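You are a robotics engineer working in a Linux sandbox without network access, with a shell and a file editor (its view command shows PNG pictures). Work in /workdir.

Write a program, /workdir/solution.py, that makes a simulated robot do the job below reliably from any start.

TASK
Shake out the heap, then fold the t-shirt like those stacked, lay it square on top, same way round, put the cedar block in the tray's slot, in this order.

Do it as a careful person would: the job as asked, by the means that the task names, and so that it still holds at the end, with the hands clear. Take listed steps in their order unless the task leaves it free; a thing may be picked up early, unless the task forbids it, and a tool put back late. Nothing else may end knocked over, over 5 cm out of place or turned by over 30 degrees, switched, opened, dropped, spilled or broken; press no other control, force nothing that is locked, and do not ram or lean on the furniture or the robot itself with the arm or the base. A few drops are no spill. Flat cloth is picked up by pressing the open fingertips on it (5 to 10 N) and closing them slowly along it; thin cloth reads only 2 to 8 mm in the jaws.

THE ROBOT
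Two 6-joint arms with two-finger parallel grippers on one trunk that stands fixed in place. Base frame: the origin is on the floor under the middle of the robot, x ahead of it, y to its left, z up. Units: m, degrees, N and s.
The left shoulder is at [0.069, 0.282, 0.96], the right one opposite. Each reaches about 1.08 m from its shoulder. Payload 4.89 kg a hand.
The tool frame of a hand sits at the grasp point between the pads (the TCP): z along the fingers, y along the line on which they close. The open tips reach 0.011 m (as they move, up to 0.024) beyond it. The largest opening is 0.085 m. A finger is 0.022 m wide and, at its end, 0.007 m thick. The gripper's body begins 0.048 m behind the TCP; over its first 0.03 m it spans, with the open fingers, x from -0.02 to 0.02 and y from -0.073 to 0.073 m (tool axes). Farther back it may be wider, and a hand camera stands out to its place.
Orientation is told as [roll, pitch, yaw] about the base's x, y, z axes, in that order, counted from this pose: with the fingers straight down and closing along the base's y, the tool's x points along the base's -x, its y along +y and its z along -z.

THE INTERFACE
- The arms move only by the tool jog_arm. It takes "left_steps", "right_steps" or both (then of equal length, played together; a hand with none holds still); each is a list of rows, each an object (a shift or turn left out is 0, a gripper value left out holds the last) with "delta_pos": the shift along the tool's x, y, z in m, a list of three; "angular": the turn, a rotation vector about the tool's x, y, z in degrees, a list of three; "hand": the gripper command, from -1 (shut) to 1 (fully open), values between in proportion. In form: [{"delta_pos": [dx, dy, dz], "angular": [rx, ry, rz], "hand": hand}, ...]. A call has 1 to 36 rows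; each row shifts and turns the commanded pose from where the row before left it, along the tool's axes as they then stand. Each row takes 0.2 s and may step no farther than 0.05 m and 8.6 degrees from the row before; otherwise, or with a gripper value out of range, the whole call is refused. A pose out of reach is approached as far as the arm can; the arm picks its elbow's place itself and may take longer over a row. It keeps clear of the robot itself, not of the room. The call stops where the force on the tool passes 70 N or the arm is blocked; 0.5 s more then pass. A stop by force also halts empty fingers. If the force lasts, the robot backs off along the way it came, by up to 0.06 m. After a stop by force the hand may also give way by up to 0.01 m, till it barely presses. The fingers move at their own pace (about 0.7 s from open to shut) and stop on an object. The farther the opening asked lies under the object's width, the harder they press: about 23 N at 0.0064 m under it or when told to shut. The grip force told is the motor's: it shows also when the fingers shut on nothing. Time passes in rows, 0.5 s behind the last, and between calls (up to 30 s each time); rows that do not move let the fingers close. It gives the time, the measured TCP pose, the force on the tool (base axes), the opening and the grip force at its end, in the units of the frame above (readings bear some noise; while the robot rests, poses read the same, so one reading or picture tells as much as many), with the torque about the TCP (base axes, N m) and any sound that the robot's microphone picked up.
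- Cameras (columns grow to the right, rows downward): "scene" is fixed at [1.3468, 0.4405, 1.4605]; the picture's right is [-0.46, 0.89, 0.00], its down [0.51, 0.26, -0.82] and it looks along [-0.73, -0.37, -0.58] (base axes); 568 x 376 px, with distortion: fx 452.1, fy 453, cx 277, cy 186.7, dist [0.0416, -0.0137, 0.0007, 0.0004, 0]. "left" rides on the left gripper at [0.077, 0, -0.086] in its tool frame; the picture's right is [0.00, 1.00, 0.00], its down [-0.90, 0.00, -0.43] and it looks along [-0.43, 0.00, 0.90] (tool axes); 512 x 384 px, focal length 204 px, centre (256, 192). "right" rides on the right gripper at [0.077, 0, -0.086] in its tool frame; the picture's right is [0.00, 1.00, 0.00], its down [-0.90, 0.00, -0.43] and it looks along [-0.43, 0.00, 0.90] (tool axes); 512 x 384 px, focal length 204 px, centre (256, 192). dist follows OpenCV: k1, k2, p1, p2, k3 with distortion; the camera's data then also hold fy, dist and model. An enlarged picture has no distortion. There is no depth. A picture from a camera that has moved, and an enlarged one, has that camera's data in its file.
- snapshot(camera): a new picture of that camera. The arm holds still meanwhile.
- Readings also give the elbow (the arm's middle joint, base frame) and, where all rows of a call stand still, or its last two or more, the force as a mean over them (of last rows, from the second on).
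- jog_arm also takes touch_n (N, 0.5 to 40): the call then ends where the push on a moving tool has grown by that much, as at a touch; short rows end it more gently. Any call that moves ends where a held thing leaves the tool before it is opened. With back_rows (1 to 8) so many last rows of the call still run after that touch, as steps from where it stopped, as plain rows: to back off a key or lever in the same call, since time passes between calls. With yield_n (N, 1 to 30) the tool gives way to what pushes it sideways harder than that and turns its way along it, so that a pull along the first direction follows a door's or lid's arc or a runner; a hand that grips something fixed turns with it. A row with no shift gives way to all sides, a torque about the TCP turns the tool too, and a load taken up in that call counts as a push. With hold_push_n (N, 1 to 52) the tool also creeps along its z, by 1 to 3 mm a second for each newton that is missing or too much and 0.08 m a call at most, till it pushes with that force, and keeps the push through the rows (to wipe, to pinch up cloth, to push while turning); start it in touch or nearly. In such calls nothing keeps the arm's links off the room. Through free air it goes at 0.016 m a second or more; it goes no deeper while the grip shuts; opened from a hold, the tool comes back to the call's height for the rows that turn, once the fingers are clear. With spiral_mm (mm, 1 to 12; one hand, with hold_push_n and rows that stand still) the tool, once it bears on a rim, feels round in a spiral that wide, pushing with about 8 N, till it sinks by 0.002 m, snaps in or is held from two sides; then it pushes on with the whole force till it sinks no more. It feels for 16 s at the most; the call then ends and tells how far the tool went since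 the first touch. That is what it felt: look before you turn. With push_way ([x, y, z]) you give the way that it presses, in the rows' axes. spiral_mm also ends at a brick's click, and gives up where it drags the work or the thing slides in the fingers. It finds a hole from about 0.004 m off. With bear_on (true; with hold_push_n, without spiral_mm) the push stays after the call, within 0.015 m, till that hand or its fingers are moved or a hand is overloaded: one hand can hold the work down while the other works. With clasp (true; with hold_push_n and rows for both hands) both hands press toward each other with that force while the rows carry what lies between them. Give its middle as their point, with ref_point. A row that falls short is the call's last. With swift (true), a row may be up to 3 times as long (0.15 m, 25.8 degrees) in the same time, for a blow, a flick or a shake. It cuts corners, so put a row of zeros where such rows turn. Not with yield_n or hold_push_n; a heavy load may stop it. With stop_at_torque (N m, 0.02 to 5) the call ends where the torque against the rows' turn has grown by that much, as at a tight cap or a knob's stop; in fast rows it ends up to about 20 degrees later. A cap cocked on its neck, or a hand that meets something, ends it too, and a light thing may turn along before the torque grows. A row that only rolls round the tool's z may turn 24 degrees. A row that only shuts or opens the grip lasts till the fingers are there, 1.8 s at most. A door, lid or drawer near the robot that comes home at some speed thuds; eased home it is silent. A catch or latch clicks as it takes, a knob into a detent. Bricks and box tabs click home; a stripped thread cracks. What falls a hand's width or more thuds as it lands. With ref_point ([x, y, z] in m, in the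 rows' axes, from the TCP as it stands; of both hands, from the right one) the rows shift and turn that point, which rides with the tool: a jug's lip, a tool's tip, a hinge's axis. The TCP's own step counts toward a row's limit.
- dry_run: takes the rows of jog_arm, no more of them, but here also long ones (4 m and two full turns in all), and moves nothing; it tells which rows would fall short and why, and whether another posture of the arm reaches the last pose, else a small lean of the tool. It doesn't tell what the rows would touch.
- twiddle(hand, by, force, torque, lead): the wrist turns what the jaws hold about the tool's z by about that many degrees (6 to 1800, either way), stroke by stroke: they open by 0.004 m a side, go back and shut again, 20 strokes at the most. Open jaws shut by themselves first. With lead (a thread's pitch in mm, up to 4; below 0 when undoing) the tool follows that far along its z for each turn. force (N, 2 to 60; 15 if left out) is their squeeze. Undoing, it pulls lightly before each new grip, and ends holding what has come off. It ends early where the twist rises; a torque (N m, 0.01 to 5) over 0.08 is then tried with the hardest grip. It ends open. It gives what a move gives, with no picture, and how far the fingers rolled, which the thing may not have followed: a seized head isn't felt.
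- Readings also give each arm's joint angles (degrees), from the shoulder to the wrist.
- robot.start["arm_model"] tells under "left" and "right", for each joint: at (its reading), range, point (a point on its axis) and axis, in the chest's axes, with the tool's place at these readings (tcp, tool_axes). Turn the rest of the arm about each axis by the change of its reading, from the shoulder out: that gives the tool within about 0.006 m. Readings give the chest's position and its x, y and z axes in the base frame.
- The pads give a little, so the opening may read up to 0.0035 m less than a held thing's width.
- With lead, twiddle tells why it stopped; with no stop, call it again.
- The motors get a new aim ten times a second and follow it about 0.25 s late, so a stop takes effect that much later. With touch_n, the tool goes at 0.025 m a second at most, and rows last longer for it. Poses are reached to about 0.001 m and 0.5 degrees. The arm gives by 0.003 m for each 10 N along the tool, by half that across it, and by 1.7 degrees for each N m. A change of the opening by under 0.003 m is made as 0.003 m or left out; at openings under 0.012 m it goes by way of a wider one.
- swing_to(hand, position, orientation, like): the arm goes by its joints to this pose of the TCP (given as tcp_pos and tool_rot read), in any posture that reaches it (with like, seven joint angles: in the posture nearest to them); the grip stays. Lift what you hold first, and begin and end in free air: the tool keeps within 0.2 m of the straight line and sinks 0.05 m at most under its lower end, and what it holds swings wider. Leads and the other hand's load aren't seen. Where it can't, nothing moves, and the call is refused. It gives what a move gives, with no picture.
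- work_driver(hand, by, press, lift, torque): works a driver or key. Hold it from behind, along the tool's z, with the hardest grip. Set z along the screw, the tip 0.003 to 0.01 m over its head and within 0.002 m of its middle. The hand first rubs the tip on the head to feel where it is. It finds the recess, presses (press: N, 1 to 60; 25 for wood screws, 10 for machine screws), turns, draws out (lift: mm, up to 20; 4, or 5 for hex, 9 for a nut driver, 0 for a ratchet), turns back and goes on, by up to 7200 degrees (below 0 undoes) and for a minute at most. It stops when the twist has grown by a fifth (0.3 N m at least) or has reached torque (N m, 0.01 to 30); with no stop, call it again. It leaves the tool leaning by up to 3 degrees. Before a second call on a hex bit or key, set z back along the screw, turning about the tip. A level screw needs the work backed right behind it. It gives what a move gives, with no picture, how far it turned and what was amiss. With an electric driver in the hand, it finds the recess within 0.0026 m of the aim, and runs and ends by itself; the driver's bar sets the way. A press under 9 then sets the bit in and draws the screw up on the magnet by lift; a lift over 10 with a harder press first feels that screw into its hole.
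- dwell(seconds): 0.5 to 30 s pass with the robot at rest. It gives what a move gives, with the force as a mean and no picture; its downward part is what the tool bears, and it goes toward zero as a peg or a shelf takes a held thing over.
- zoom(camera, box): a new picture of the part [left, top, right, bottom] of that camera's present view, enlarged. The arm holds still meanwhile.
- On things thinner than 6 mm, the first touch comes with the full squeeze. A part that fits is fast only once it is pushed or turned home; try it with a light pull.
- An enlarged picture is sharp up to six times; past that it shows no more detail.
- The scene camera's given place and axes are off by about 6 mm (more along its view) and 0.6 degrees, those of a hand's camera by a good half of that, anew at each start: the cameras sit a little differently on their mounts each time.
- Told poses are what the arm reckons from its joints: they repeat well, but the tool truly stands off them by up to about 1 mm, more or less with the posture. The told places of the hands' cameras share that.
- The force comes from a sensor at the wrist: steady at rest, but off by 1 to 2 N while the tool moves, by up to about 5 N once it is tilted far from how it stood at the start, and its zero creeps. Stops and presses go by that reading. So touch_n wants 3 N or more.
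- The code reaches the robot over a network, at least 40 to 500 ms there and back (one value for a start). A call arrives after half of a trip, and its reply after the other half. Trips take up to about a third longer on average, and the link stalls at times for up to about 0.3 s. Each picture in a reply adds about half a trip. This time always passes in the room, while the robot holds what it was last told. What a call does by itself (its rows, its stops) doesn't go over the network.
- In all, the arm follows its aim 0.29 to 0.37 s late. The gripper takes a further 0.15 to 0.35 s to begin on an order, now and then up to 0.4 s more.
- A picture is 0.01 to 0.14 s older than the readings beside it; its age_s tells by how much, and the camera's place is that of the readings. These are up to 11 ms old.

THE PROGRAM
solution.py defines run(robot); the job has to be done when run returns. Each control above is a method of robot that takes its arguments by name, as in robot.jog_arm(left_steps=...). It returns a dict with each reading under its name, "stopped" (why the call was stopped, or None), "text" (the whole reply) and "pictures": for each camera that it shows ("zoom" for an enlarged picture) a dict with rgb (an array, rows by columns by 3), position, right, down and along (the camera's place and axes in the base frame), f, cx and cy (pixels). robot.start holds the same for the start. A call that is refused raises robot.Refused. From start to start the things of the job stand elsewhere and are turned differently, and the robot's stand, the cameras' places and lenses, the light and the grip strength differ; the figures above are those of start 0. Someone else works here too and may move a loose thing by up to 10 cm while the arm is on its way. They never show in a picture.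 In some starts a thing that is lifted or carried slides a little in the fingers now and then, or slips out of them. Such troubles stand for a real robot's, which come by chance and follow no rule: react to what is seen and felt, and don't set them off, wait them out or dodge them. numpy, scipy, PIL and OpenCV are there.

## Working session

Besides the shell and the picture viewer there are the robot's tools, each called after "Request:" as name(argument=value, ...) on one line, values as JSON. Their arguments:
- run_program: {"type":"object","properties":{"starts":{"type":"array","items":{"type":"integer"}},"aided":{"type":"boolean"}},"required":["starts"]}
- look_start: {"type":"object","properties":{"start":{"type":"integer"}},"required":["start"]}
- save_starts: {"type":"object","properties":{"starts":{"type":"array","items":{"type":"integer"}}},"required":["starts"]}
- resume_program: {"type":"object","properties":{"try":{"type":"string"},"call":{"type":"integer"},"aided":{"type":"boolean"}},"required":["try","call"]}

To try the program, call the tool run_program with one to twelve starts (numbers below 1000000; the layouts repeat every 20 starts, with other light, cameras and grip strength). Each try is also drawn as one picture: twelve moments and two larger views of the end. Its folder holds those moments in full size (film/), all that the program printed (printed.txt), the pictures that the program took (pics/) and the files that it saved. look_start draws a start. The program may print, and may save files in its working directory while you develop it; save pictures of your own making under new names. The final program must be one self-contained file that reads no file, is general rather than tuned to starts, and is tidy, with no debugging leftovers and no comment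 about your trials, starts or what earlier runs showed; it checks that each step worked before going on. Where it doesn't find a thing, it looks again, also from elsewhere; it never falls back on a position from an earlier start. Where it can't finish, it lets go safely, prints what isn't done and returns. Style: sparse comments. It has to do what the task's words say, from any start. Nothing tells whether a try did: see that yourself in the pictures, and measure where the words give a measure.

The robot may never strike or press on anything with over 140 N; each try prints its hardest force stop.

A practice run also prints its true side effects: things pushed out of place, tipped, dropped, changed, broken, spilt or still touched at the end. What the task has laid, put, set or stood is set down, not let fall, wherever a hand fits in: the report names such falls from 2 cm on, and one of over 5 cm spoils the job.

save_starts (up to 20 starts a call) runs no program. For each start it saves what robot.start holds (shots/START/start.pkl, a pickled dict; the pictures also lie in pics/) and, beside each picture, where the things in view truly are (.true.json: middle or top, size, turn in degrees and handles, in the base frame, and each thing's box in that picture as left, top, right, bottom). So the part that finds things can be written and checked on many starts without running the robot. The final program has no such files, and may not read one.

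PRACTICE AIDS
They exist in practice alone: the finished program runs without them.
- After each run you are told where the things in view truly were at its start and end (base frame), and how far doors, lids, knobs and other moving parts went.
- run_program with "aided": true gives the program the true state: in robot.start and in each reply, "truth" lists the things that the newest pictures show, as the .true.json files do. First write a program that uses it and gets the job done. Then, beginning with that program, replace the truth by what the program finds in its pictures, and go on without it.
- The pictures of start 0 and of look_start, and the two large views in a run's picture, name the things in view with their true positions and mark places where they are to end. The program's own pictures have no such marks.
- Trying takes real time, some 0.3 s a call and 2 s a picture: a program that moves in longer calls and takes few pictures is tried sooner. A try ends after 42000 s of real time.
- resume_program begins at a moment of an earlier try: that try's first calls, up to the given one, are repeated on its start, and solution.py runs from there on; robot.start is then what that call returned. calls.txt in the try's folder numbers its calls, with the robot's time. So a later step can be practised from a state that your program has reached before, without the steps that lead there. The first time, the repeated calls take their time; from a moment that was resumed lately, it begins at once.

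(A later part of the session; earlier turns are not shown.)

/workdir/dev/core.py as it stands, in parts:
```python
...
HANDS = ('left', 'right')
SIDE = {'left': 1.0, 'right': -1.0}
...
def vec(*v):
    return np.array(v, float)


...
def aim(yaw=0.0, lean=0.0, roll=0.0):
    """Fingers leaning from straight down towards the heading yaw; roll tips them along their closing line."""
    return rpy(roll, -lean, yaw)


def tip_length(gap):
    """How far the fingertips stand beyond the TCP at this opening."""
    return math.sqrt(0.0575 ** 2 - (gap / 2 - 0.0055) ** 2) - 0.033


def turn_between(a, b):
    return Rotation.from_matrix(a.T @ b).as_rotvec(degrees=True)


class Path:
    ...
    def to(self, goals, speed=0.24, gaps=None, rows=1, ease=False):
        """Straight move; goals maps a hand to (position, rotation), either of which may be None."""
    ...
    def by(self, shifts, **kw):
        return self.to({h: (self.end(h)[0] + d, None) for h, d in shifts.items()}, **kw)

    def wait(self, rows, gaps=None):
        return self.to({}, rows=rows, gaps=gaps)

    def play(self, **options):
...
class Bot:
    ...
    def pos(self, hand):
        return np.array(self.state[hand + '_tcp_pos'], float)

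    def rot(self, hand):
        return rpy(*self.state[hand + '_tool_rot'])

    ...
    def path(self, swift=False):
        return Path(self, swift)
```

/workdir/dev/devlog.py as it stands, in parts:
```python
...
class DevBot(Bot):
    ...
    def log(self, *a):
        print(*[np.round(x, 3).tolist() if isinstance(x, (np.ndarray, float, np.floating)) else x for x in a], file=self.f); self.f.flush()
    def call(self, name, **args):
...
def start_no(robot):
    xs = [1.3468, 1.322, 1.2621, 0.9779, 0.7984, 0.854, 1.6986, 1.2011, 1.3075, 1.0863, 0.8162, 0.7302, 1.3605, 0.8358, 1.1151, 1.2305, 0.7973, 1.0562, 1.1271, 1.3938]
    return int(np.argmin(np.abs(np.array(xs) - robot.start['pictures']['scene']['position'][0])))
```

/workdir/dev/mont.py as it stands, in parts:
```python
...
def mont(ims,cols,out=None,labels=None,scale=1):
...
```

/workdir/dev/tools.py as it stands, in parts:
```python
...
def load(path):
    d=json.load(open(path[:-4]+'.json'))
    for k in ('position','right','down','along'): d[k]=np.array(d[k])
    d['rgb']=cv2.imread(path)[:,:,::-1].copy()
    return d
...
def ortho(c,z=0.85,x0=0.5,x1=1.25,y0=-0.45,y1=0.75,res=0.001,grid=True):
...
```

View /workdir/dev/a.png

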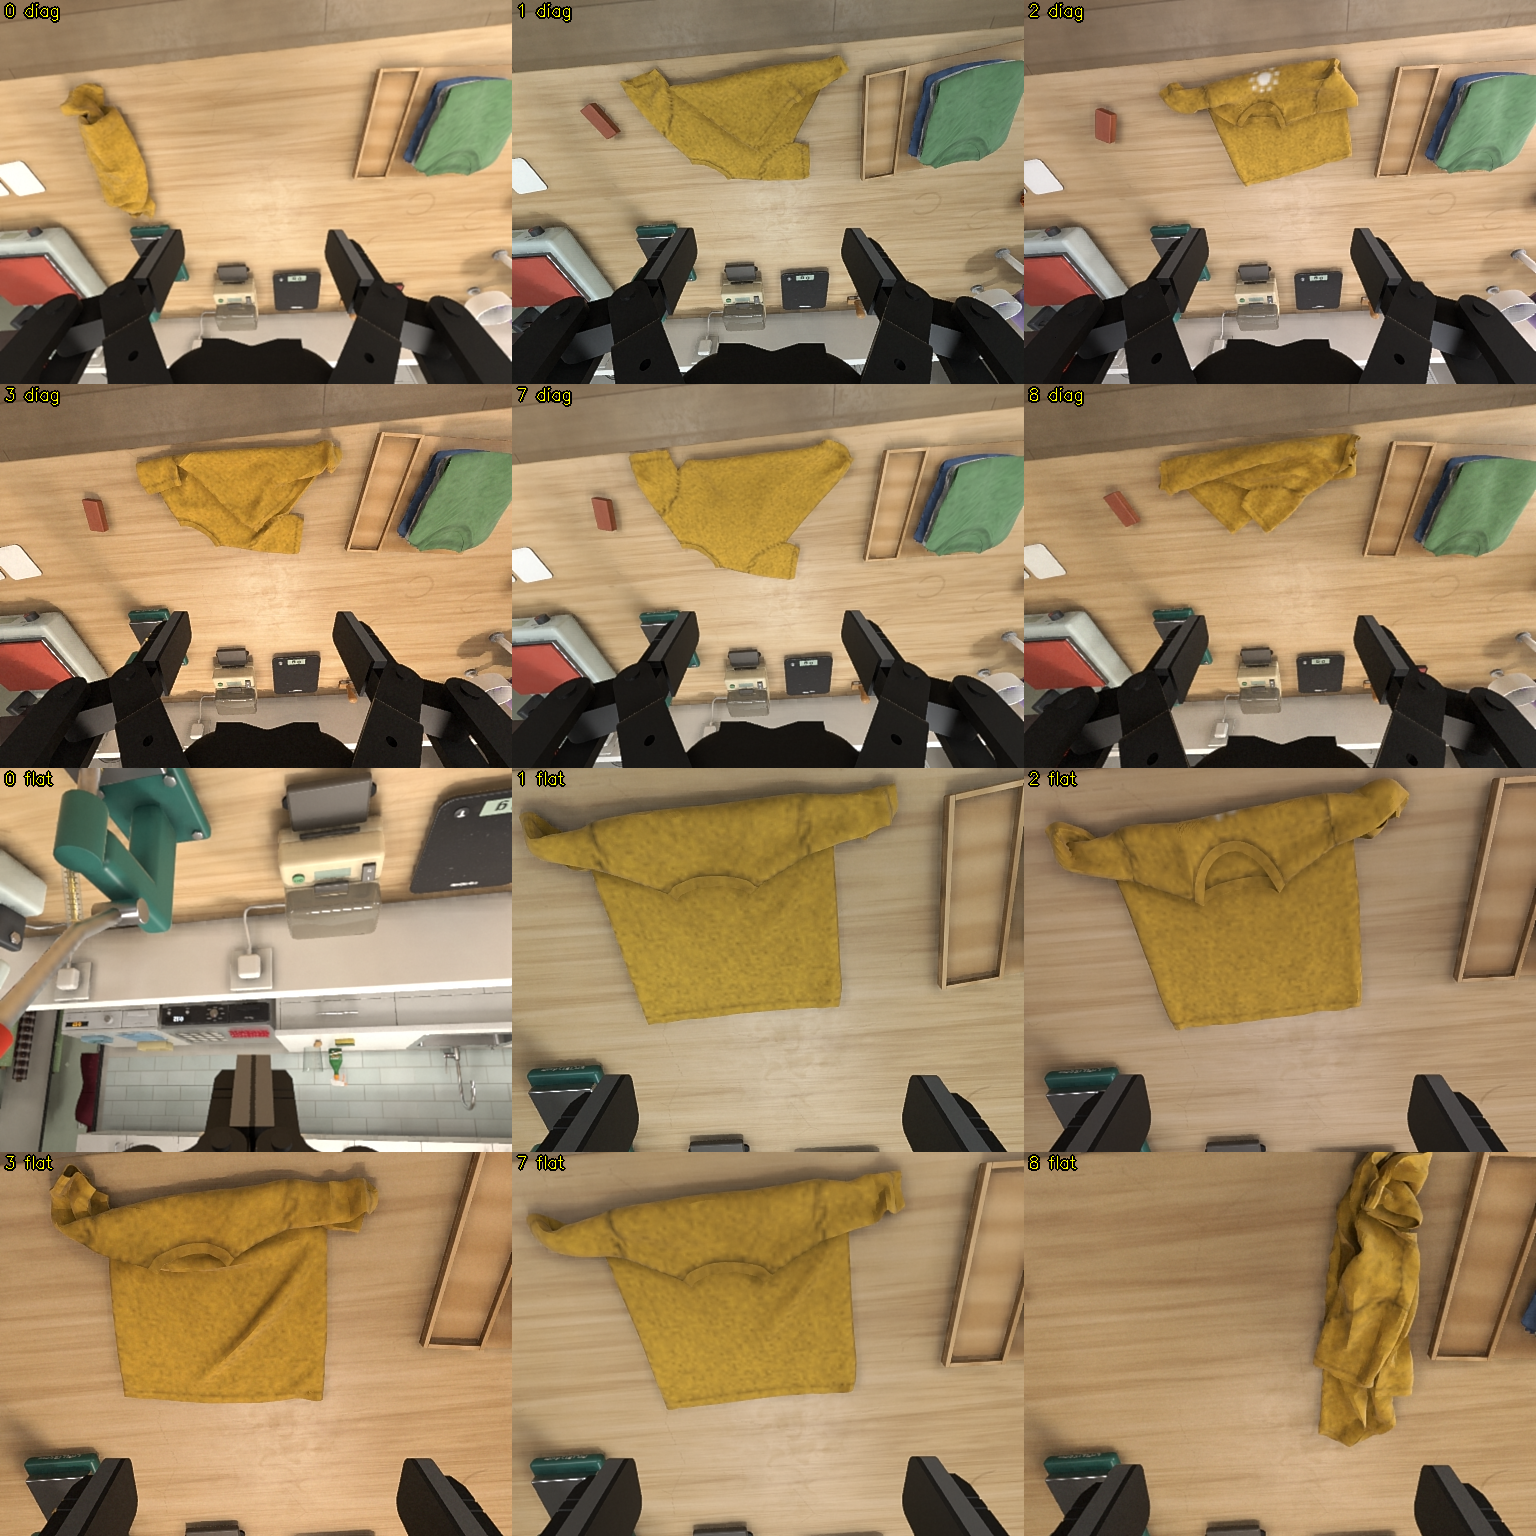

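```bash
cd /workdir && for s in 0 8; do echo == $s; grep -v ' pic \| ! ' runs/005_start$s/log.txt | sed 's/{.swift.: True}//; s/stopped in row.*got/STOP/; s/jog_arm//' | cut -c1-190 | sed -n '6,44p'; done; for s in 0 1 2 3 7 8; do echo $s $(grep -o 'real=[0-9]*' runs/005_start$s/log.txt | cut -d= -f2 | paste -sd+ | bc 2>/dev/null || python3 -c "
import re;print(sum(map(int,re.findall(r'real=(\d+)',open('runs/005_start$s/log.txt').read()))))") $(grep lowest runs/005_start$s/log.txt); done
```

```text
== 0
     T [[0.836, 0.043, 1.177], [0.809, 0.024, 1.279], [0.732, 0.028, 1.204], [0.808, -0.024, 1.2]] [0.75, -0.044, 1.236] 0.12 1.387
lowest 0 L 0.183 dists [0.202, 0.1, 0.156, 0.183]
#6  n=13 t=13.6 real=248   | l [0.76, 0.256, 0.884] [-1, -37, -15] F[2.2, -11.0, 40.4] g0.0100 | r [0.759, -0.11, 1.07] [0, -5, 20] F[0.1, 0.3, 0.3] g0.0852
     T [[0.817, 0.11, 0.852], [0.804, 0.19, 0.871], [0.702, 0.154, 0.862], [0.808, 0.089, 0.866]] [0.735, 0.141, 0.865] 0.21 0.906
#9  n=6 t=17.4 real=219   | r [0.806, 0.13, 0.882] [0, -10, 0] F[-0.5, 0.3, 1.5] g0.0408
     T [[0.82, 0.11, 0.851], [0.804, 0.19, 0.866], [0.702, 0.154, 0.862], [0.813, 0.085, 0.855]] [0.735, 0.141, 0.862] 0.21 0.906
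#10  n=6 t=21.3 real=274  {'hold_push_n': 7} | r [0.808, 0.131, 0.88] [0, -10, 0] F[-0.8, -0.1, 7.0] g0.0040
     T [[0.821, 0.118, 0.853], [0.804, 0.188, 0.864], [0.701, 0.154, 0.862], [0.811, 0.109, 0.856]] [0.735, 0.141, 0.86] 0.2 0.907
#12  n=10 t=25.7 real=212   | l [0.76, 0.257, 0.887] [-1, -37, -15] F[0.1, 0.0, 0.0] g0.0852 | r [0.807, 0.131, 0.964] [0, -10, 0] F[-0.2, 0.5, -0.3] g0.0040
     T [[0.806, 0.118, 0.927], [0.796, 0.174, 0.888], [0.682, 0.139, 0.858], [0.808, 0.111, 0.93]] [0.743, 0.107, 0.876] 0.2 0.959
#13  n=7 t=26.9 real=51   | r [0.791, 0.129, 1.014] [1, -10, 0] F[-0.3, 0.7, -0.3] g0.0040
     T [[0.788, 0.119, 0.977], [0.792, 0.168, 0.925], [0.678, 0.138, 0.858], [0.791, 0.109, 0.982]] [0.732, 0.104, 0.913] 0.18 1.009
lowest 2 L 0.602 dists [0.494, 0.554, 0.616, 0.487]
#16  n=15 t=31.9 real=153   | l [0.766, 0.227, 1.044] [0, -3, -19] F[0.6, -0.2, -0.2] g0.0852 | r [0.761, -0.139, 1.282] [0, -45, 15] F[0.2, 1.1, -1.6] g0.0040
     T [[0.778, -0.148, 1.243], [0.821, -0.201, 1.019], [0.715, -0.134, 0.923], [0.785, -0.154, 1.256]] [0.736, -0.165, 1.157] 0.12 1.294
#19  n=7 t=34.9 real=76   | l [0.719, -0.15, 0.883] [0, -10, 0] F[0.4, 0.0, 0.7] g0.0400
     T [[0.777, -0.147, 1.243], [0.802, -0.205, 1.018], [0.731, -0.187, 0.925], [0.785, -0.155, 1.256]] [0.751, -0.183, 1.16] 0.11 1.293
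#20  n=6 t=38.0 real=104  {'hold_push_n': 7} | l [0.721, -0.15, 0.876] [0, -10, 0] F[-0.6, 0.9, 7.9] g0.0000
     T [[0.777, -0.147, 1.244], [0.802, -0.202, 1.017], [0.731, -0.186, 0.925], [0.785, -0.155, 1.256]] [0.753, -0.183, 1.16] 0.11 1.294
#22  n=11 t=42.6 real=140   | l [0.781, 0.305, 1.278] [0, -45, -10] F[0.4, -1.0, -0.7] g0.0000 | r [0.779, -0.186, 1.281] [0, -45, 10] F[0.3, 1.2, -1.9] g0.0040
     T [[0.794, -0.196, 1.242], [0.803, -0.259, 1.017], [0.726, -0.189, 0.921], [0.801, -0.204, 1.255]] [0.759, -0.218, 1.154] 0.11 1.292
#23  n=6 t=45.7 real=99  {'touch_n': 3} | l [0.782, 0.36, 1.277] [0, -45, -10] F[0.2, -1.5, -0.1] g0.0000 | r [0.779, -0.241, 1.281] [0, -45, 10] F[0.4, 1.3, -2.0] g0.0040
     T [[0.794, -0.251, 1.242], [0.805, -0.315, 1.018], [0.726, -0.25, 0.922], [0.801, -0.259, 1.255]] [0.761, -0.275, 1.155] 0.12 1.293
#24  n=7 t=48.0 real=72   | l [0.782, 0.36, 1.277] [0, -45, -10] F[0.2, -1.5, -0.6] g0.0000 | r [0.78, -0.241, 1.281] [0, -45, 10] F[0.2, 1.8, -1.8] g0.0040
     T [[0.793, -0.248, 1.24], [0.817, -0.301, 1.012], [0.771, -0.223, 0.907], [0.802, -0.259, 1.255]] [0.773, -0.267, 1.138] 0.1 1.292
#26  n=19 t=54.1 real=146   | l [0.72, 0.12, 1.25] [0, -5, -5] F[0.6, 0.1, -0.4] g0.0852 | r [0.6, -0.25, 1.2] [0, -10, 20] F[0.0, 0.4, -0.1] g0.0852
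     T [[0.678, -0.252, 0.855], [0.877, -0.313, 0.853], [0.955, -0.213, 0.851], [0.652, -0.276, 0.86]] [0.771, -0.23, 0.864] 0.3 0.927
#29  n=9 t=57.1 real=8   | l [0.884, -0.152, 0.988] [0, -30, -13] F[0.9, -0.6, -0.7] g0.0404 | r [0.658, -0.267, 0.976] [0, -10, 16] F[0.6, 0.0, -0.2] g0.0404
     T [[0.678, -0.252, 0.855], [0.877, -0.313, 0.853], [0.955, -0.213, 0.851], [0.652, -0.276, 0.86]] [0.771, -0.23, 0.864] 0.3 0.927
#30  n=6 t=60.2 real=12  {'hold_push_n': 7} | l [0.888, -0.151, 0.98] [-1, -30, -13] F[0.3, -0.1, -0.1] g0.0000 | r [0.66, -0.266, 0.96] [0, -10, 16] F[-0.2, 0.2, 0.3] g0.0000
     T [[0.678, -0.252, 0.855], [0.877, -0.313, 0.853], [0.955, -0.213, 0.851], [0.652, -0.276, 0.86]] [0.771, -0.23, 0.864] 0.3 0.927
#31  n=9 t=61.3 real=6   | l [0.888, -0.151, 0.98] [-1, -30, -13] F[0.0, -0.6, 0.0] g0.0000 | r [0.66, -0.266, 1.0] [0, -10, 16] F[0.2, 0.8, -0.1] g0.0000
     T [[0.678, -0.252, 0.855], [0.877, -0.313, 0.853], [0.955, -0.213, 0.851], [0.652, -0.276, 0.86]] [0.771, -0.23, 0.864] 0.3 0.927
#32  n=11 t=66.5 real=22  {'touch_n': 3} | l [0.888, -0.042, 0.982] [-1, -30, -13] F[0.7, -0.3, 0.0] g0.0000 | r [0.66, -0.376, 1.001] [0, -10, 16] F[0.6, 0.3, 0.2] g0.0000
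     T [[0.678, -0.252, 0.855], [0.877, -0.313, 0.853], [0.955, -0.213, 0.851], [0.652, -0.276, 0.86]] [0.771, -0.23, 0.864] 0.3 0.927
#33  n=7 t=68.8 real=11   | l [0.888, -0.042, 0.982] [-1, -30, -13] F[0.1, -0.2, 0.1] g0.0000 | r [0.659, -0.376, 1.001] [0, -10, 16] F[0.3, 0.2, 0.4] g0.0000
     T [[0.678, -0.252, 0.855], [0.877, -0.313, 0.853], [0.955, -0.213, 0.851], [0.652, -0.276, 0.86]] [0.771, -0.23, 0.864] 0.3 0.927
#35  n=26 t=71.3 real=10   | l [0.936, -0.044, 1.232] [0, -51, -11] F[0.5, -1.1, -0.5] g0.0000 | r [0.886, -0.371, 1.262] [-1, -47, 12] F[0.6, 1.1, -1.6] g0.0000
     T [[0.678, -0.252, 0.855], [0.877, -0.313, 0.853], [0.955, -0.213, 0.851], [0.652, -0.276, 0.86]] [0.771, -0.23, 0.864] 0.3 0.927
== 8
     T [[0.81, -0.021, 1.153], [0.738, -0.019, 1.192], [0.866, 0.016, 1.247], [0.752, 0.033, 1.18]] [0.808, 0.095, 1.289] 0.14 1.386
lowest 0 L 0.205 dists [0.222, 0.177, 0.162, 0.181]
#6  n=12 t=13.6 real=155   | l [0.759, 0.26, 0.886] [0, -35, -15] F[-1.2, -2.2, 2.1] g0.0088 | r [0.759, -0.109, 1.069] [0, -5, 20] F[-0.4, -0.7, 0.0] g0.0852
     T [[0.794, 0.057, 0.856], [0.726, 0.09, 0.86], [0.894, 0.157, 0.854], [0.727, 0.123, 0.851]] [0.812, 0.224, 0.853] 0.25 0.921
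#9  n=6 t=16.3 real=109   | r [0.786, 0.078, 0.883] [0, -10, 0] F[-0.5, -0.4, 0.6] g0.0405
     T [[0.793, 0.057, 0.855], [0.726, 0.09, 0.86], [0.894, 0.158, 0.854], [0.727, 0.123, 0.851]] [0.812, 0.224, 0.853] 0.25 0.921
#10  n=5 t=19.9 real=190   | r [0.787, 0.079, 0.879] [0, -10, 0] F[-0.7, 1.5, 5.7] g0.0036
     T [[0.796, 0.07, 0.854], [0.727, 0.079, 0.86], [0.894, 0.158, 0.855], [0.728, 0.12, 0.851]] [0.812, 0.224, 0.853] 0.25 0.919
#12  n=10 t=24.0 real=148   | l [0.62, 0.33, 1.169] [0, -20, -50] F[-0.6, 0.0, 0.0] g0.0852 | r [0.75, 0.032, 1.454] [-2, -80, 27] F[-2.2, -0.3, 0.8] g0.0036
     T [[0.779, 0.037, 1.452], [0.67, 0.04, 1.255], [0.798, 0.028, 1.027], [0.807, 0.011, 1.154]] [0.812, 0.125, 1.086] 0.12 1.472
#13  n=7 t=26.3 real=66   | r [0.749, 0.032, 1.455] [-2, -80, 27] F[-2.2, -0.3, 1.4] g0.0036
     T [[0.778, 0.037, 1.453], [0.67, 0.016, 1.257], [0.807, 0.031, 1.028], [0.807, 0.012, 1.155]] [0.793, 0.124, 1.085] 0.12 1.472
lowest 2 L 0.432 dists [0.03, 0.218, 0.435, 0.31]
#16  n=11 t=30.1 real=89   | l [0.76, 0.229, 1.07] [0, -5, -20] F[0.0, -0.5, -0.5] g0.0852 | r [0.76, -0.14, 1.111] [0, -45, 15] F[-0.1, -0.3, 0.5] g0.0036
     T [[0.783, -0.142, 1.093], [0.73, -0.18, 0.892], [0.83, 0.116, 0.851], [0.783, -0.031, 0.851]] [0.836, 0.099, 0.862] 0.28 1.113
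#19  n=6 t=32.8 real=61   | l [0.82, 0.096, 0.883] [0, -10, 0] F[0.5, -0.2, 0.1] g0.0396
     T [[0.783, -0.142, 1.093], [0.748, -0.181, 0.891], [0.83, 0.117, 0.851], [0.783, -0.031, 0.851]] [0.837, 0.1, 0.861] 0.28 1.113
#20  n=5 t=36.3 real=119   | l [0.82, 0.095, 0.879] [0, -10, 0] F[-0.6, -0.4, 4.6] g0.0044
     T [[0.783, -0.142, 1.093], [0.744, -0.176, 0.89], [0.832, 0.111, 0.851], [0.785, -0.029, 0.851]] [0.836, 0.097, 0.868] 0.26 1.113
#22  n=7 t=38.9 real=98   | l [0.781, 0.224, 1.277] [-1, -45, -10] F[-2.0, -3.1, -0.1] g0.0044 | r [0.78, -0.101, 1.281] [0, -45, 10] F[-0.9, -0.2, 0.0] g0.0036
     T [[0.804, -0.105, 1.262], [0.776, -0.009, 1.078], [0.81, 0.233, 1.259], [0.832, 0.119, 1.083]] [0.8, 0.221, 1.277] 0.25 1.282
#23  n=6 t=41.2 real=86 STOP {'touch_n': 3} | l [0.781, 0.251, 1.276] [-1, -45, -10] F[-2.2, -3.4, -0.1] g0.0044 | r [0.781, -0.13, 1.28] [0, -45, 10] F[-1.2, 1.5, 0.6] g0.0036
     T [[0.804, -0.134, 1.261], [0.766, -0.004, 1.099], [0.811, 0.259, 1.257], [0.816, 0.096, 1.113]] [0.801, 0.249, 1.276] 0.22 1.282
#24  n=7 t=43.5 real=86   | l [0.781, 0.251, 1.276] [0, -45, -10] F[-2.7, -4.0, 0.0] g0.0044 | r [0.781, -0.129, 1.28] [0, -45, 10] F[-1.7, 1.6, 0.2] g0.0036
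     T [[0.805, -0.134, 1.262], [0.76, -0.004, 1.098], [0.811, 0.259, 1.257], [0.819, 0.095, 1.111]] [0.801, 0.249, 1.276] 0.23 1.282
#26  n=19 t=50.0 real=183   | l [0.72, 0.12, 1.251] [0, -5, -5] F[0.2, -0.4, -0.2] g0.0848 | r [0.6, -0.25, 1.2] [0, -10, 20] F[0.3, -0.6, 0.1] g0.0852
     T [[0.675, -0.129, 0.852], [0.78, -0.006, 0.852], [0.664, 0.263, 0.877], [0.789, 0.09, 0.854]] [0.649, 0.253, 0.891] 0.41 0.895
#29  n=8 t=53.9 real=66   | l [0.66, 0.243, 0.883] [0, -10, -15] F[0.2, 0.6, 0.6] g0.0399 | r [0.761, 0.089, 0.881] [0, -10, 15] F[0.7, -0.9, 0.2] g0.0405
     T [[0.676, -0.129, 0.852], [0.78, -0.006, 0.852], [0.666, 0.258, 0.876], [0.789, 0.09, 0.854]] [0.65, 0.24, 0.882] 0.41 0.886
#30  n=5 t=61.5 real=395   | l [0.66, 0.242, 0.88] [0, -10, -15] F[-0.7, -1.7, 12.3] g0.0065 | r [0.76, 0.089, 0.877] [0, -10, 15] F[-1.2, -0.4, 8.9] g0.0041
     T [[0.674, -0.119, 0.852], [0.779, 0.001, 0.852], [0.663, 0.244, 0.879], [0.789, 0.098, 0.861]] [0.65, 0.242, 0.879] 0.39 0.886
#31  n=9 t=64.7 real=124   | l [0.779, 0.219, 1.325] [-2, -50, -10] F[-2.8, -27.9, 0.4] g0.0077 | r [0.778, -0.102, 1.326] [3, -50, 9] F[-0.9, 25.4, 0.3] g0.0083
     T [[0.752, -0.076, 1.036], [0.788, 0.173, 0.995], [0.785, 0.22, 1.324], [0.814, -0.098, 1.318]] [0.795, 0.187, 1.306] 0.2 1.33
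#32  n=11 t=66.0 real=41 STOP {'touch_n': 3} | l [0.778, 0.221, 1.326] [-2, -50, -10] F[-2.2, -1.8, -0.9] g0.0044 | r [0.778, -0.105, 1.327] [3, -50, 9] F[-1.4, -0.9, 0.6] g0.0000
     T [[0.743, 0.356, 0.997], [0.794, 0.419, 1.081], [0.784, 0.221, 1.325], [0.852, 0.232, 1.051]] [0.803, 0.218, 1.289] 0.19 1.331
#33  n=7 t=68.2 real=60   | l [0.778, 0.221, 1.326] [-2, -50, -10] F[-2.7, -1.8, -0.8] g0.0041 | r [0.778, -0.105, 1.327] [3, -50, 9] F[-1.1, -1.3, 1.0] g0.0000
     T [[0.763, 0.189, 0.879], [0.836, 0.207, 0.996], [0.784, 0.221, 1.325], [0.853, 0.191, 1.051]] [0.803, 0.214, 1.289] 0.1 1.331
#35  n=21 t=74.7 real=139   | l [0.72, 0.12, 1.251] [0, -5, -5] F[0.1, 0.1, 0.0] g0.0848 | r [0.6, -0.25, 1.2] [0, -10, 20] F[0.0, -0.2, 1.0] g0.0852
     T [[1.01, 0.181, 0.852], [0.914, 0.24, 0.874], [0.666, 0.225, 0.9], [0.891, 0.218, 0.889]] [0.679, 0.215, 0.88] 0.36 0.9
0 2182 lowest 0 L 0.183 dists [0.202, 0.1, 0.156, 0.183] lowest 2 L 0.602 dists [0.494, 0.554, 0.616, 0.487]
1 2707 lowest 3 L 0.217 dists [0.201, 0.108, 0.128, 0.219] lowest 1 L 0.443 dists [0.308, 0.451, 0.435, 0.041]
2 2741 lowest 2 L 0.237 dists [0.107, 0.183, 0.246, 0.195] lowest 0 L 0.425 dists [0.425, 0.29, 0.032, 0.397]
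3 2675 lowest 3 L 0.25 dists [0.24, 0.142, 0.162, 0.263] lowest 1 L 0.428 dists [0.27, 0.436, 0.419, 0.029]
7 2634 lowest 3 L 0.269 dists [0.182, 0.121, 0.208, 0.288] lowest 1 L 0.429 dists [0.3, 0.429, 0.404, 0.029]
8 2476 lowest 0 L 0.205 dists [0.222, 0.177, 0.162, 0.181] lowest 2 L 0.432 dists [0.03, 0.218, 0.435, 0.31]
```

```bash
cd /workdir && python3 -c "
from dev.tools import *
S=[0,1,2,3,7,8]
T=['p01*','p03*','p06*','p08*','p10*']
mont([glob.glob(f'runs/005_start{s}/{t}.png')[0] for s in S for t in T],5,'dev/a.png',[f'{s} {t}' for s in S for t in T],0.7)
"
```

```text
(no output)
```

View /workdir/dev/a.png

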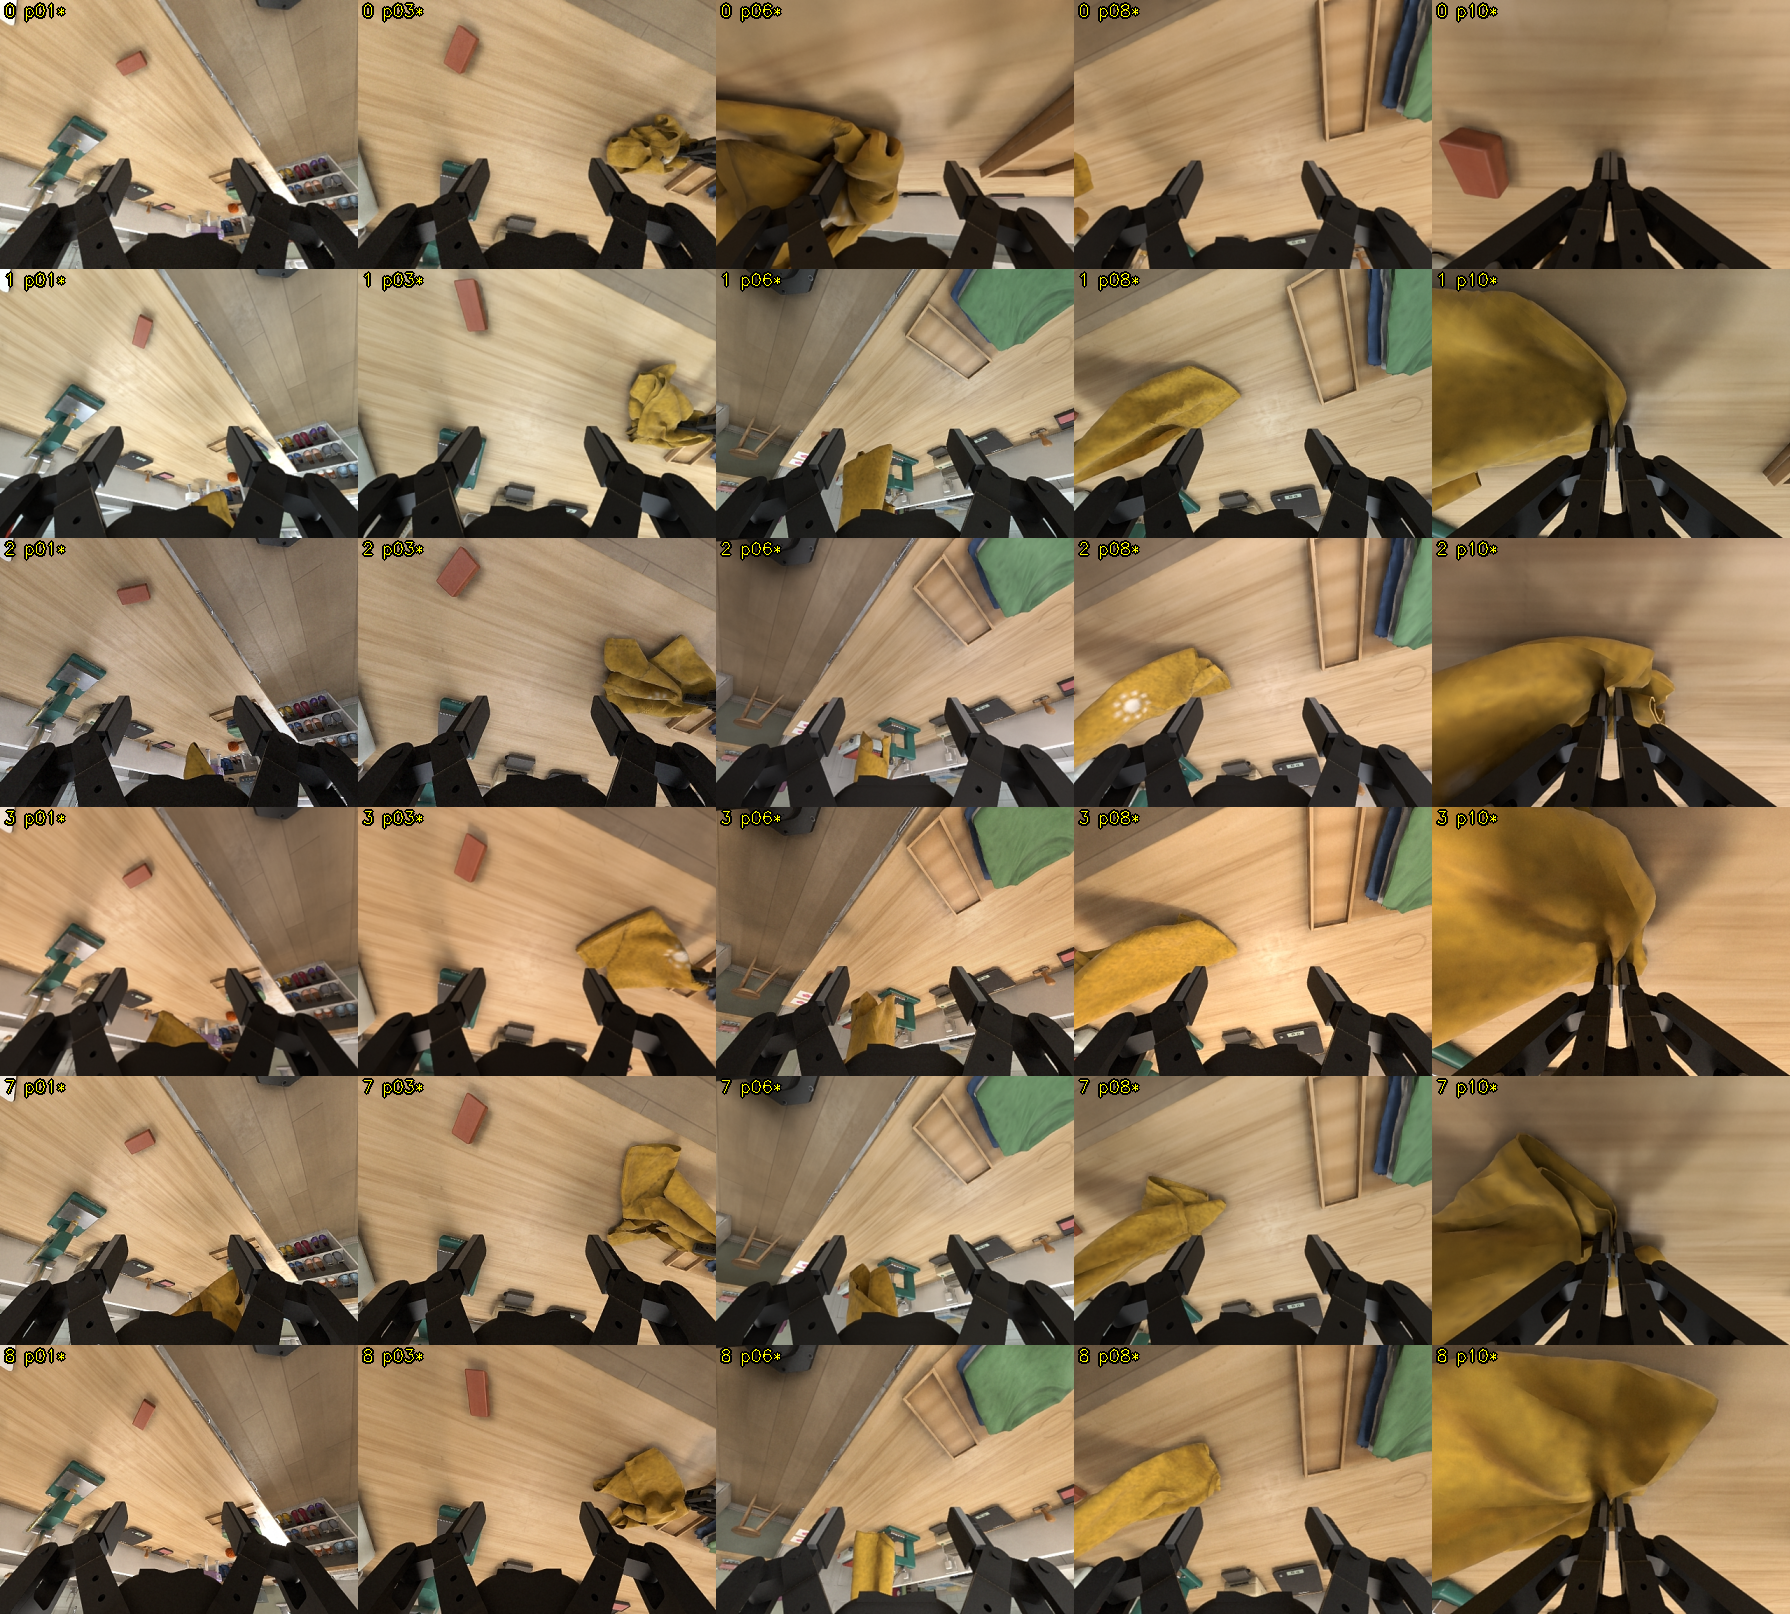

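```bash
cd /workdir && python3 -c "
from dev.tools import *
ims=[]
for s,t in ((7,'p12*'),(1,'p12*'),(2,'p16*'),(7,'p16*')):
    c=load(glob.glob(f'runs/005_start{s}/{t}.png')[0])
    im=ortho(c,0.855,0.58,1.0,-0.22,0.34,0.0007)
    for k,p in enumerate(c['truth']['own_corners']+[c['truth']['neck']]):
        cv2.circle(im,(int((0.34-p[1])/0.0007),int((1.0-p[0])/0.0007)),4,(0,0,255),1)
    ims.append(im)
mont(ims,2,'dev/a.png')
# lever handle by triangulation
import pickle
def ray(c,u,v):
    d=c['along']+c['right']*(u-c['cx'])/c['f']+c['down']*(v-c['cy'])/c['f'];return c['position'],d/np.linalg.norm(d)
def tri(L):
    A=sum(np.eye(3)-np.outer(d,d) for p,d in L);b=sum((np.eye(3)-np.outer(d,d))@p for p,d in L);return np.linalg.solve(A,b)
C=lambda s:pickle.load(open(f'shots/{s}/start.pkl','rb'))['pictures']['scene']
print(tri([ray(C(2),255,143),ray(C(6),116,161),ray(C(3),385,297),ray(C(9),348,270),ray(C(16),498,267)]))
"
```

```text
[ 0.96291184 -0.22700469  1.26359463]
```

View /workdir/dev/a.png

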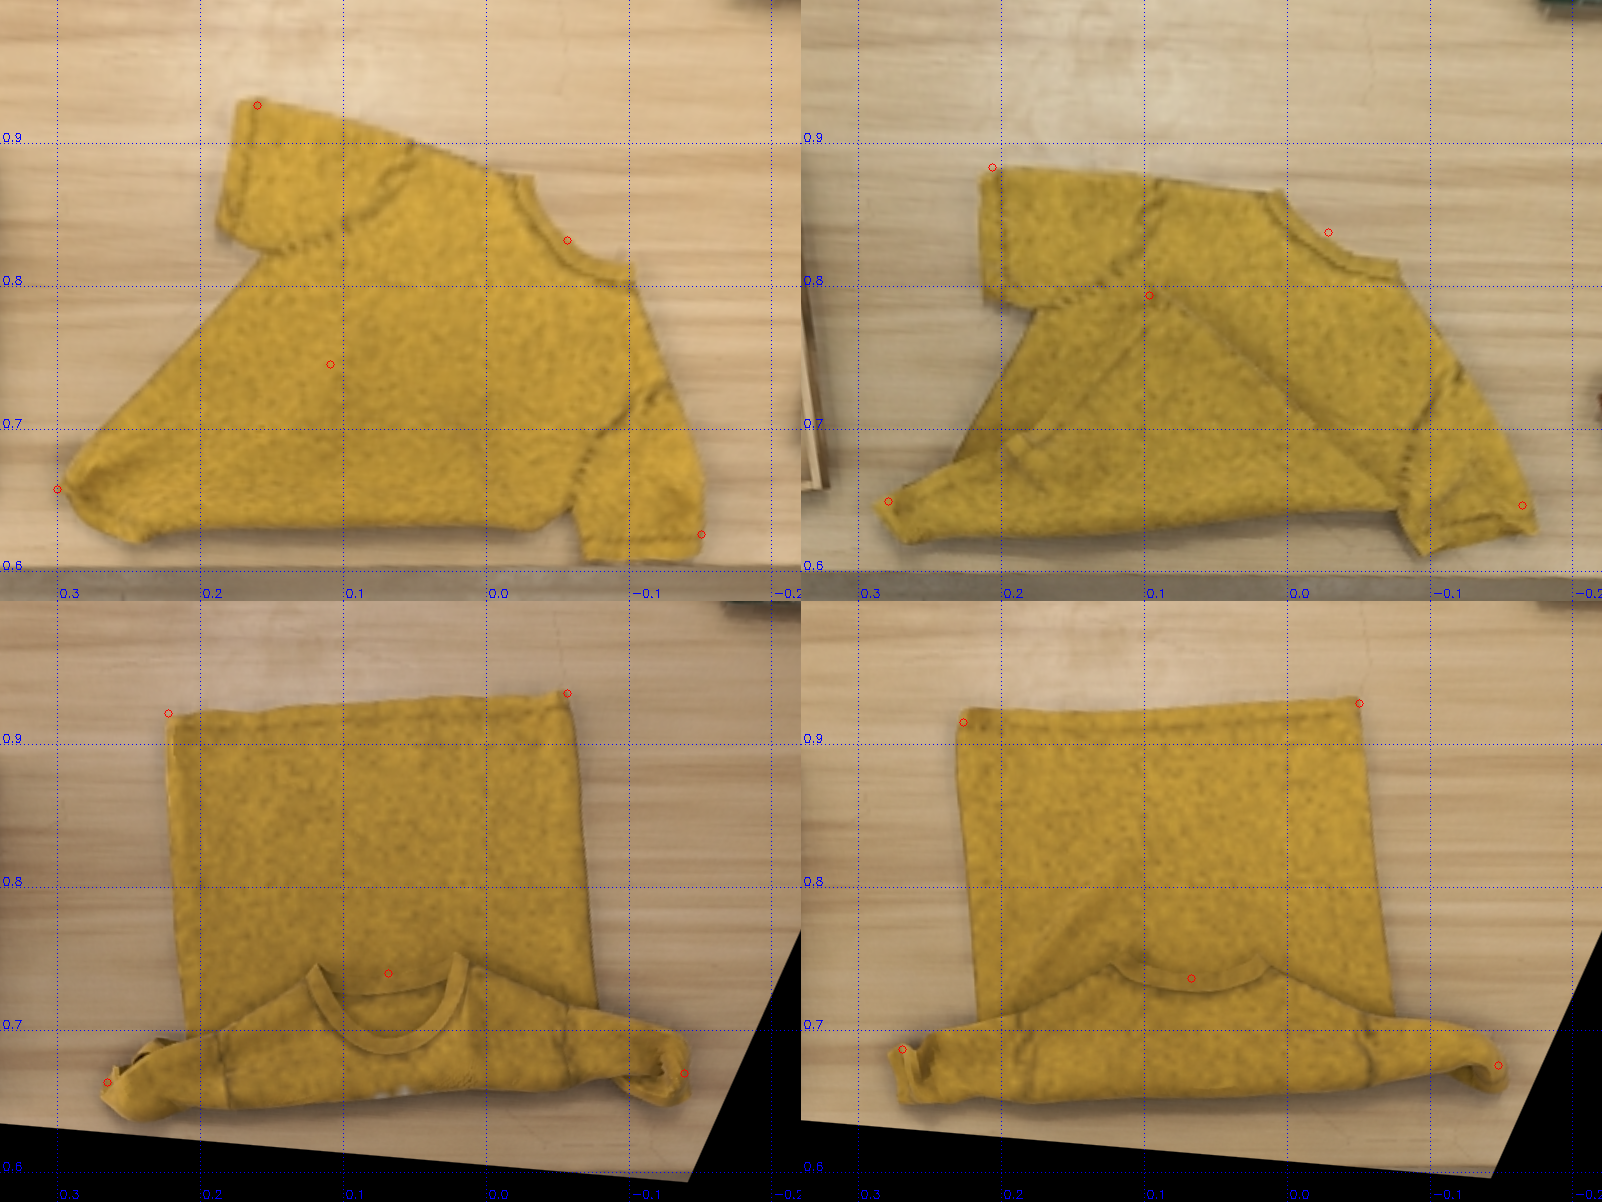

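```bash
cd /workdir && cat > dev/e4.py <<'E'

def dry(b, goals):
    steps = {}
    for h, (q, Q) in goals.items():
        p, R = b.pos(h), b.rot(h)
        steps[h + '_steps'] = [{'delta_pos': (R.T @ (q - p)).tolist(), 'angular': turn_between(R, Q).tolist()}]
    return b.robot.dry_run(**steps)['text'][:260].replace('\n', ' / ')

def run(robot):
    b = DevBot(robot); s = start_no(robot)
    if s == 0:
        for name, f in (('y-close yaw0', lambda g: aim(0, 10)), ('y-close yaw15 lean30', lambda g: aim(-g * 15, 30)), ('y-close roll15', lambda g: aim(0, 10, -g * 15)),
                        ('x-close', lambda g: aim(-g * 90, 0)), ('x-close lean15', lambda g: aim(-g * 90, 15)), ('x-close lean30', lambda g: aim(-g * 90, 30)), ('45 lean20', lambda g: aim(-g * 45, 20))):
            b.path(True).to({h: (vec(0.68, SIDE[h] * 0.15, 1.1), f(SIDE[h])) for h in HANDS}, speed=0.6, gaps={h: 0.03 for h in HANDS}).play()
            b.log(name)
            b.path().by({h: vec(0, -SIDE[h] * 0.13, 0) for h in HANDS}, rows=13).play()
            b.path().to({h: (vec(0.68, SIDE[h] * 0.15, 1.1), None) for h in HANDS}).play()
        b.log(dry(b, {h: (vec(0.68, SIDE[h] * 0.03, 1.1), aim()) for h in HANDS}))
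    if s == 1:
        h = 'left'
        b.path(True).to({h: (vec(0.7, 0.25, 0.95), aim())}, speed=0.6, gaps={h: 0.04}).play()
        for gap, lean in ((0.04, 0), (0.0, 0), (0.085, 0), (0.04, 35)):
            R = aim(0, lean)
            b.path().to({h: (vec(0.7, 0.25, 0.86 + 0.011 * math.sin(math.radians(lean))) - R[:, 2] * tip_length(gap), R)}, gaps={h: gap}).wait(1, {h: gap}).play()
            b.path().by({h: vec(0, 0, -0.02)}, rows=8).play(touch_n=4)
            b.call('dwell', seconds=0.5)
            b.log('tip z', b.pos(h)[2] + R[2, 2] * tip_length(gap) - 0.011 * math.sin(math.radians(lean)))
            b.call('jog_arm', left_steps=[{'delta_pos': [0, 0, 0.002]}])
            b.call('jog_arm', left_steps=[{'delta_pos': [0, 0, 0.0]}])
            b.call('jog_arm', left_steps=[{'delta_pos': [0, 0, 0.0]}])
            b.path().by({h: vec(0, 0, 0.03)}).play()
    if s == 2:
        h = 'left'
        for k in range(2):
            b.log('plain'); b.path().wait(1, {h: 0.04}).play()
            b.path().wait(1, {h: 0.0}).play()
            b.path().wait(1, {h: 0.04}).play()
            b.log('4 moving rows'); p = b.path()
            for g in (0.03, 0.02, 0.01, 0): p.by({h: vec(0, 0.005, 0)}, gaps={h: g})
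            p.play(); b.call('dwell', seconds=0.5)
            b.log('open 1 moving row'); b.path().by({h: vec(0, -0.02, 0)}, gaps={h: 0.04}).play(); b.call('dwell', seconds=0.5)
            b.log('close 1 moving row'); b.path().by({h: vec(0, 0.02, 0)}, gaps={h: 0.0}).play(); b.call('dwell', seconds=0.5)
        b.path().wait(1, {h: 0.085}).play()
        b.log('1 row'); b.path().by({h: vec(0, -0.02, 0)}).play()
        b.log('swift 3'); b.path(True).by({h: vec(0, 0.42, 0)}, speed=0.7).play()
        b.log('swift 6'); b.path(True).by({h: vec(0, -0.42, 0)}, speed=0.35).play()
        b.log('plain 9'); b.path().by({h: vec(0, 0.42, 0)}).play()
        b.log('swift yaw90'); b.path(True).to({h: (None, aim(-90))}, speed=0.7).play()
        b.log('swift lean'); b.path(True).to({h: (None, aim(-90, 75))}, speed=0.7).play()
E
cat dev/core.py dev/devlog.py dev/e4.py > solution.py
```

```text
(no output)
```

Request:
run_program(starts=[0,1,2])

```text
start 0: the program ran to its end; ended at 45 s after 22 calls; force stops 1, the hardest at 76 N; side effects: none; picture: runs/006_start0/film.png
truly, at the start (base frame, m): yellow t-shirt middle [0.821, 0.065, 0.887], its own corners (two of the hem, then the upper outer ends) [[0.888, 0.097, 0.854], [0.819, 0.099, 0.852], [0.757, 0.137, 0.855], [0.856, -0.025, 0.855]], the middle of its top edge [0.758, 0.02, 0.859], 18% lying open; cedar block middle [0.726, -0.266, 0.86], turned -108.0 degrees; tray's slot top [0.772, 0.398, 0.858], turned -94.0 degrees; folded green t-shirt middle [0.782, 0.549, 0.909], turned -93.0 degrees; wooden tray middle [0.779, 0.507, 0.859], turned -94.0 degrees; folded white t-shirt middle [0.784, 0.554, 0.888], turned -92.0 degrees; folded blue t-shirt middle [0.778, 0.548, 0.868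], turned -95.0 degrees
truly, at the end (base frame, m): yellow t-shirt middle [0.821, 0.065, 0.887], its own corners (two of the hem, then the upper outer ends) [[0.888, 0.097, 0.854], [0.819, 0.099, 0.852], [0.757, 0.137, 0.855], [0.856, -0.025, 0.855]], the middle of its top edge [0.758, 0.02, 0.859], 18% lying open; cedar block middle [0.726, -0.266, 0.86], turned -108.0 degrees; tray's slot top [0.772, 0.398, 0.858], turned -94.0 degrees; eyelet press lever middle [1.045, -0.23, 1.149], turned to -0.0 degrees (shut 0.0, open 50.0); work table third drawer middle [0.775, -0.095, 0.704], slid to 0.0 (shut 0.0, open 0.296); eyelet press ram middle [1.07, -0.23, 0.959], slid to -0.0 (shut 0.0, open 0.022)
truly, parts that move: work table third drawer slides from 0 (shut) to 296 (open) mm: 0 at the start, 0 to 0 on the way, 0 at the end; eyelet press ram slides from 0 (shut) to 22 (open) mm: -0 at the start, -0 to -0 on the way, -0 at the end; eyelet press lever turns from 0 (shut) to 50 (open) degrees: -0 at the start, -0 to -0 on the way, -0 at the end

start 1: the program ran to its end; ended at 32 s after 29 calls; force stops 0; side effects: none; picture: runs/006_start1/film.png
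truly, at the start (base frame, m): yellow t-shirt middle [0.819, 0.076, 0.887], its own corners (two of the hem, then the upper outer ends) [[0.752, 0.043, 0.854], [0.821, 0.041, 0.852], [0.883, 0.003, 0.855], [0.784, 0.165, 0.855]], the middle of its top edge [0.882, 0.12, 0.859], 18% lying open; cedar block middle [0.704, -0.244, 0.86], turned -66.0 degrees; tray's slot top [0.773, 0.376, 0.858], turned -83.0 degrees
truly, at the end (base frame, m): yellow t-shirt middle [0.819, 0.076, 0.887], its own corners (two of the hem, then the upper outer ends) [[0.752, 0.043, 0.854], [0.821, 0.041, 0.852], [0.883, 0.003, 0.855], [0.784, 0.165, 0.855]], the middle of its top edge [0.882, 0.12, 0.859], 18% lying open; cedar block middle [0.704, -0.244, 0.86], turned -66.0 degrees; tray's slot top [0.773, 0.376, 0.858], turned -83.0 degrees; wooden tray middle [0.759, 0.484, 0.859], turned -83.0 degrees; work table second drawer middle [0.775, 0.395, 0.704], slid to 0.0 (shut 0.0, open 0.296); folded green t-shirt middle [0.754, 0.526, 0.909], turned -83.0 degrees; folded blue t-shirt middle [0.75, 0.527, 0.868], turned -84.0 degrees; folded white t-shirt middle [0.754, 0.534, 0.888], turned -82.0 degrees; work table third drawer middle [0.775, -0.095, 0.704], slid to 0.0 (shut 0.0, open 0.296)
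truly, parts that move: work table second drawer slides from 0 (shut) to 296 (open) mm: 0 at the start, 0 to 0 on the way, 0 at the end; work table third drawer slides from 0 (shut) to 296 (open) mm: 0 at the start, 0 to 0 on the way, 0 at the end

start 2: the program ran to its end; ended at 45 s after 25 calls; force stops 0; side effects: none; picture: runs/006_start2/film.png
truly, at the start (base frame, m): yellow t-shirt middle [0.821, 0.065, 0.887], its own corners (two of the hem, then the upper outer ends) [[0.888, 0.097, 0.854], [0.819, 0.099, 0.852], [0.757, 0.137, 0.855], [0.856, -0.025, 0.855]], the middle of its top edge [0.758, 0.02, 0.859], 18% lying open; cedar block middle [0.709, -0.27, 0.86], turned -120.0 degrees; tray's slot top [0.768, 0.395, 0.858], turned -92.0 degrees
truly, at the end (base frame, m): yellow t-shirt middle [0.821, 0.065, 0.887], its own corners (two of the hem, then the upper outer ends) [[0.888, 0.097, 0.854], [0.819, 0.099, 0.852], [0.757, 0.137, 0.855], [0.856, -0.025, 0.855]], the middle of its top edge [0.758, 0.02, 0.859], 18% lying open; cedar block middle [0.709, -0.27, 0.86], turned -120.0 degrees; tray's slot top [0.768, 0.395, 0.858], turned -92.0 degrees; folded green t-shirt middle [0.774, 0.546, 0.909], turned -92.0 degrees; folded white t-shirt middle [0.776, 0.551, 0.888], turned -91.0 degrees; folded blue t-shirt middle [0.769, 0.545, 0.868], turned -93.0 degrees; wooden tray middle [0.772, 0.504, 0.859], turned -92.0 degrees
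```

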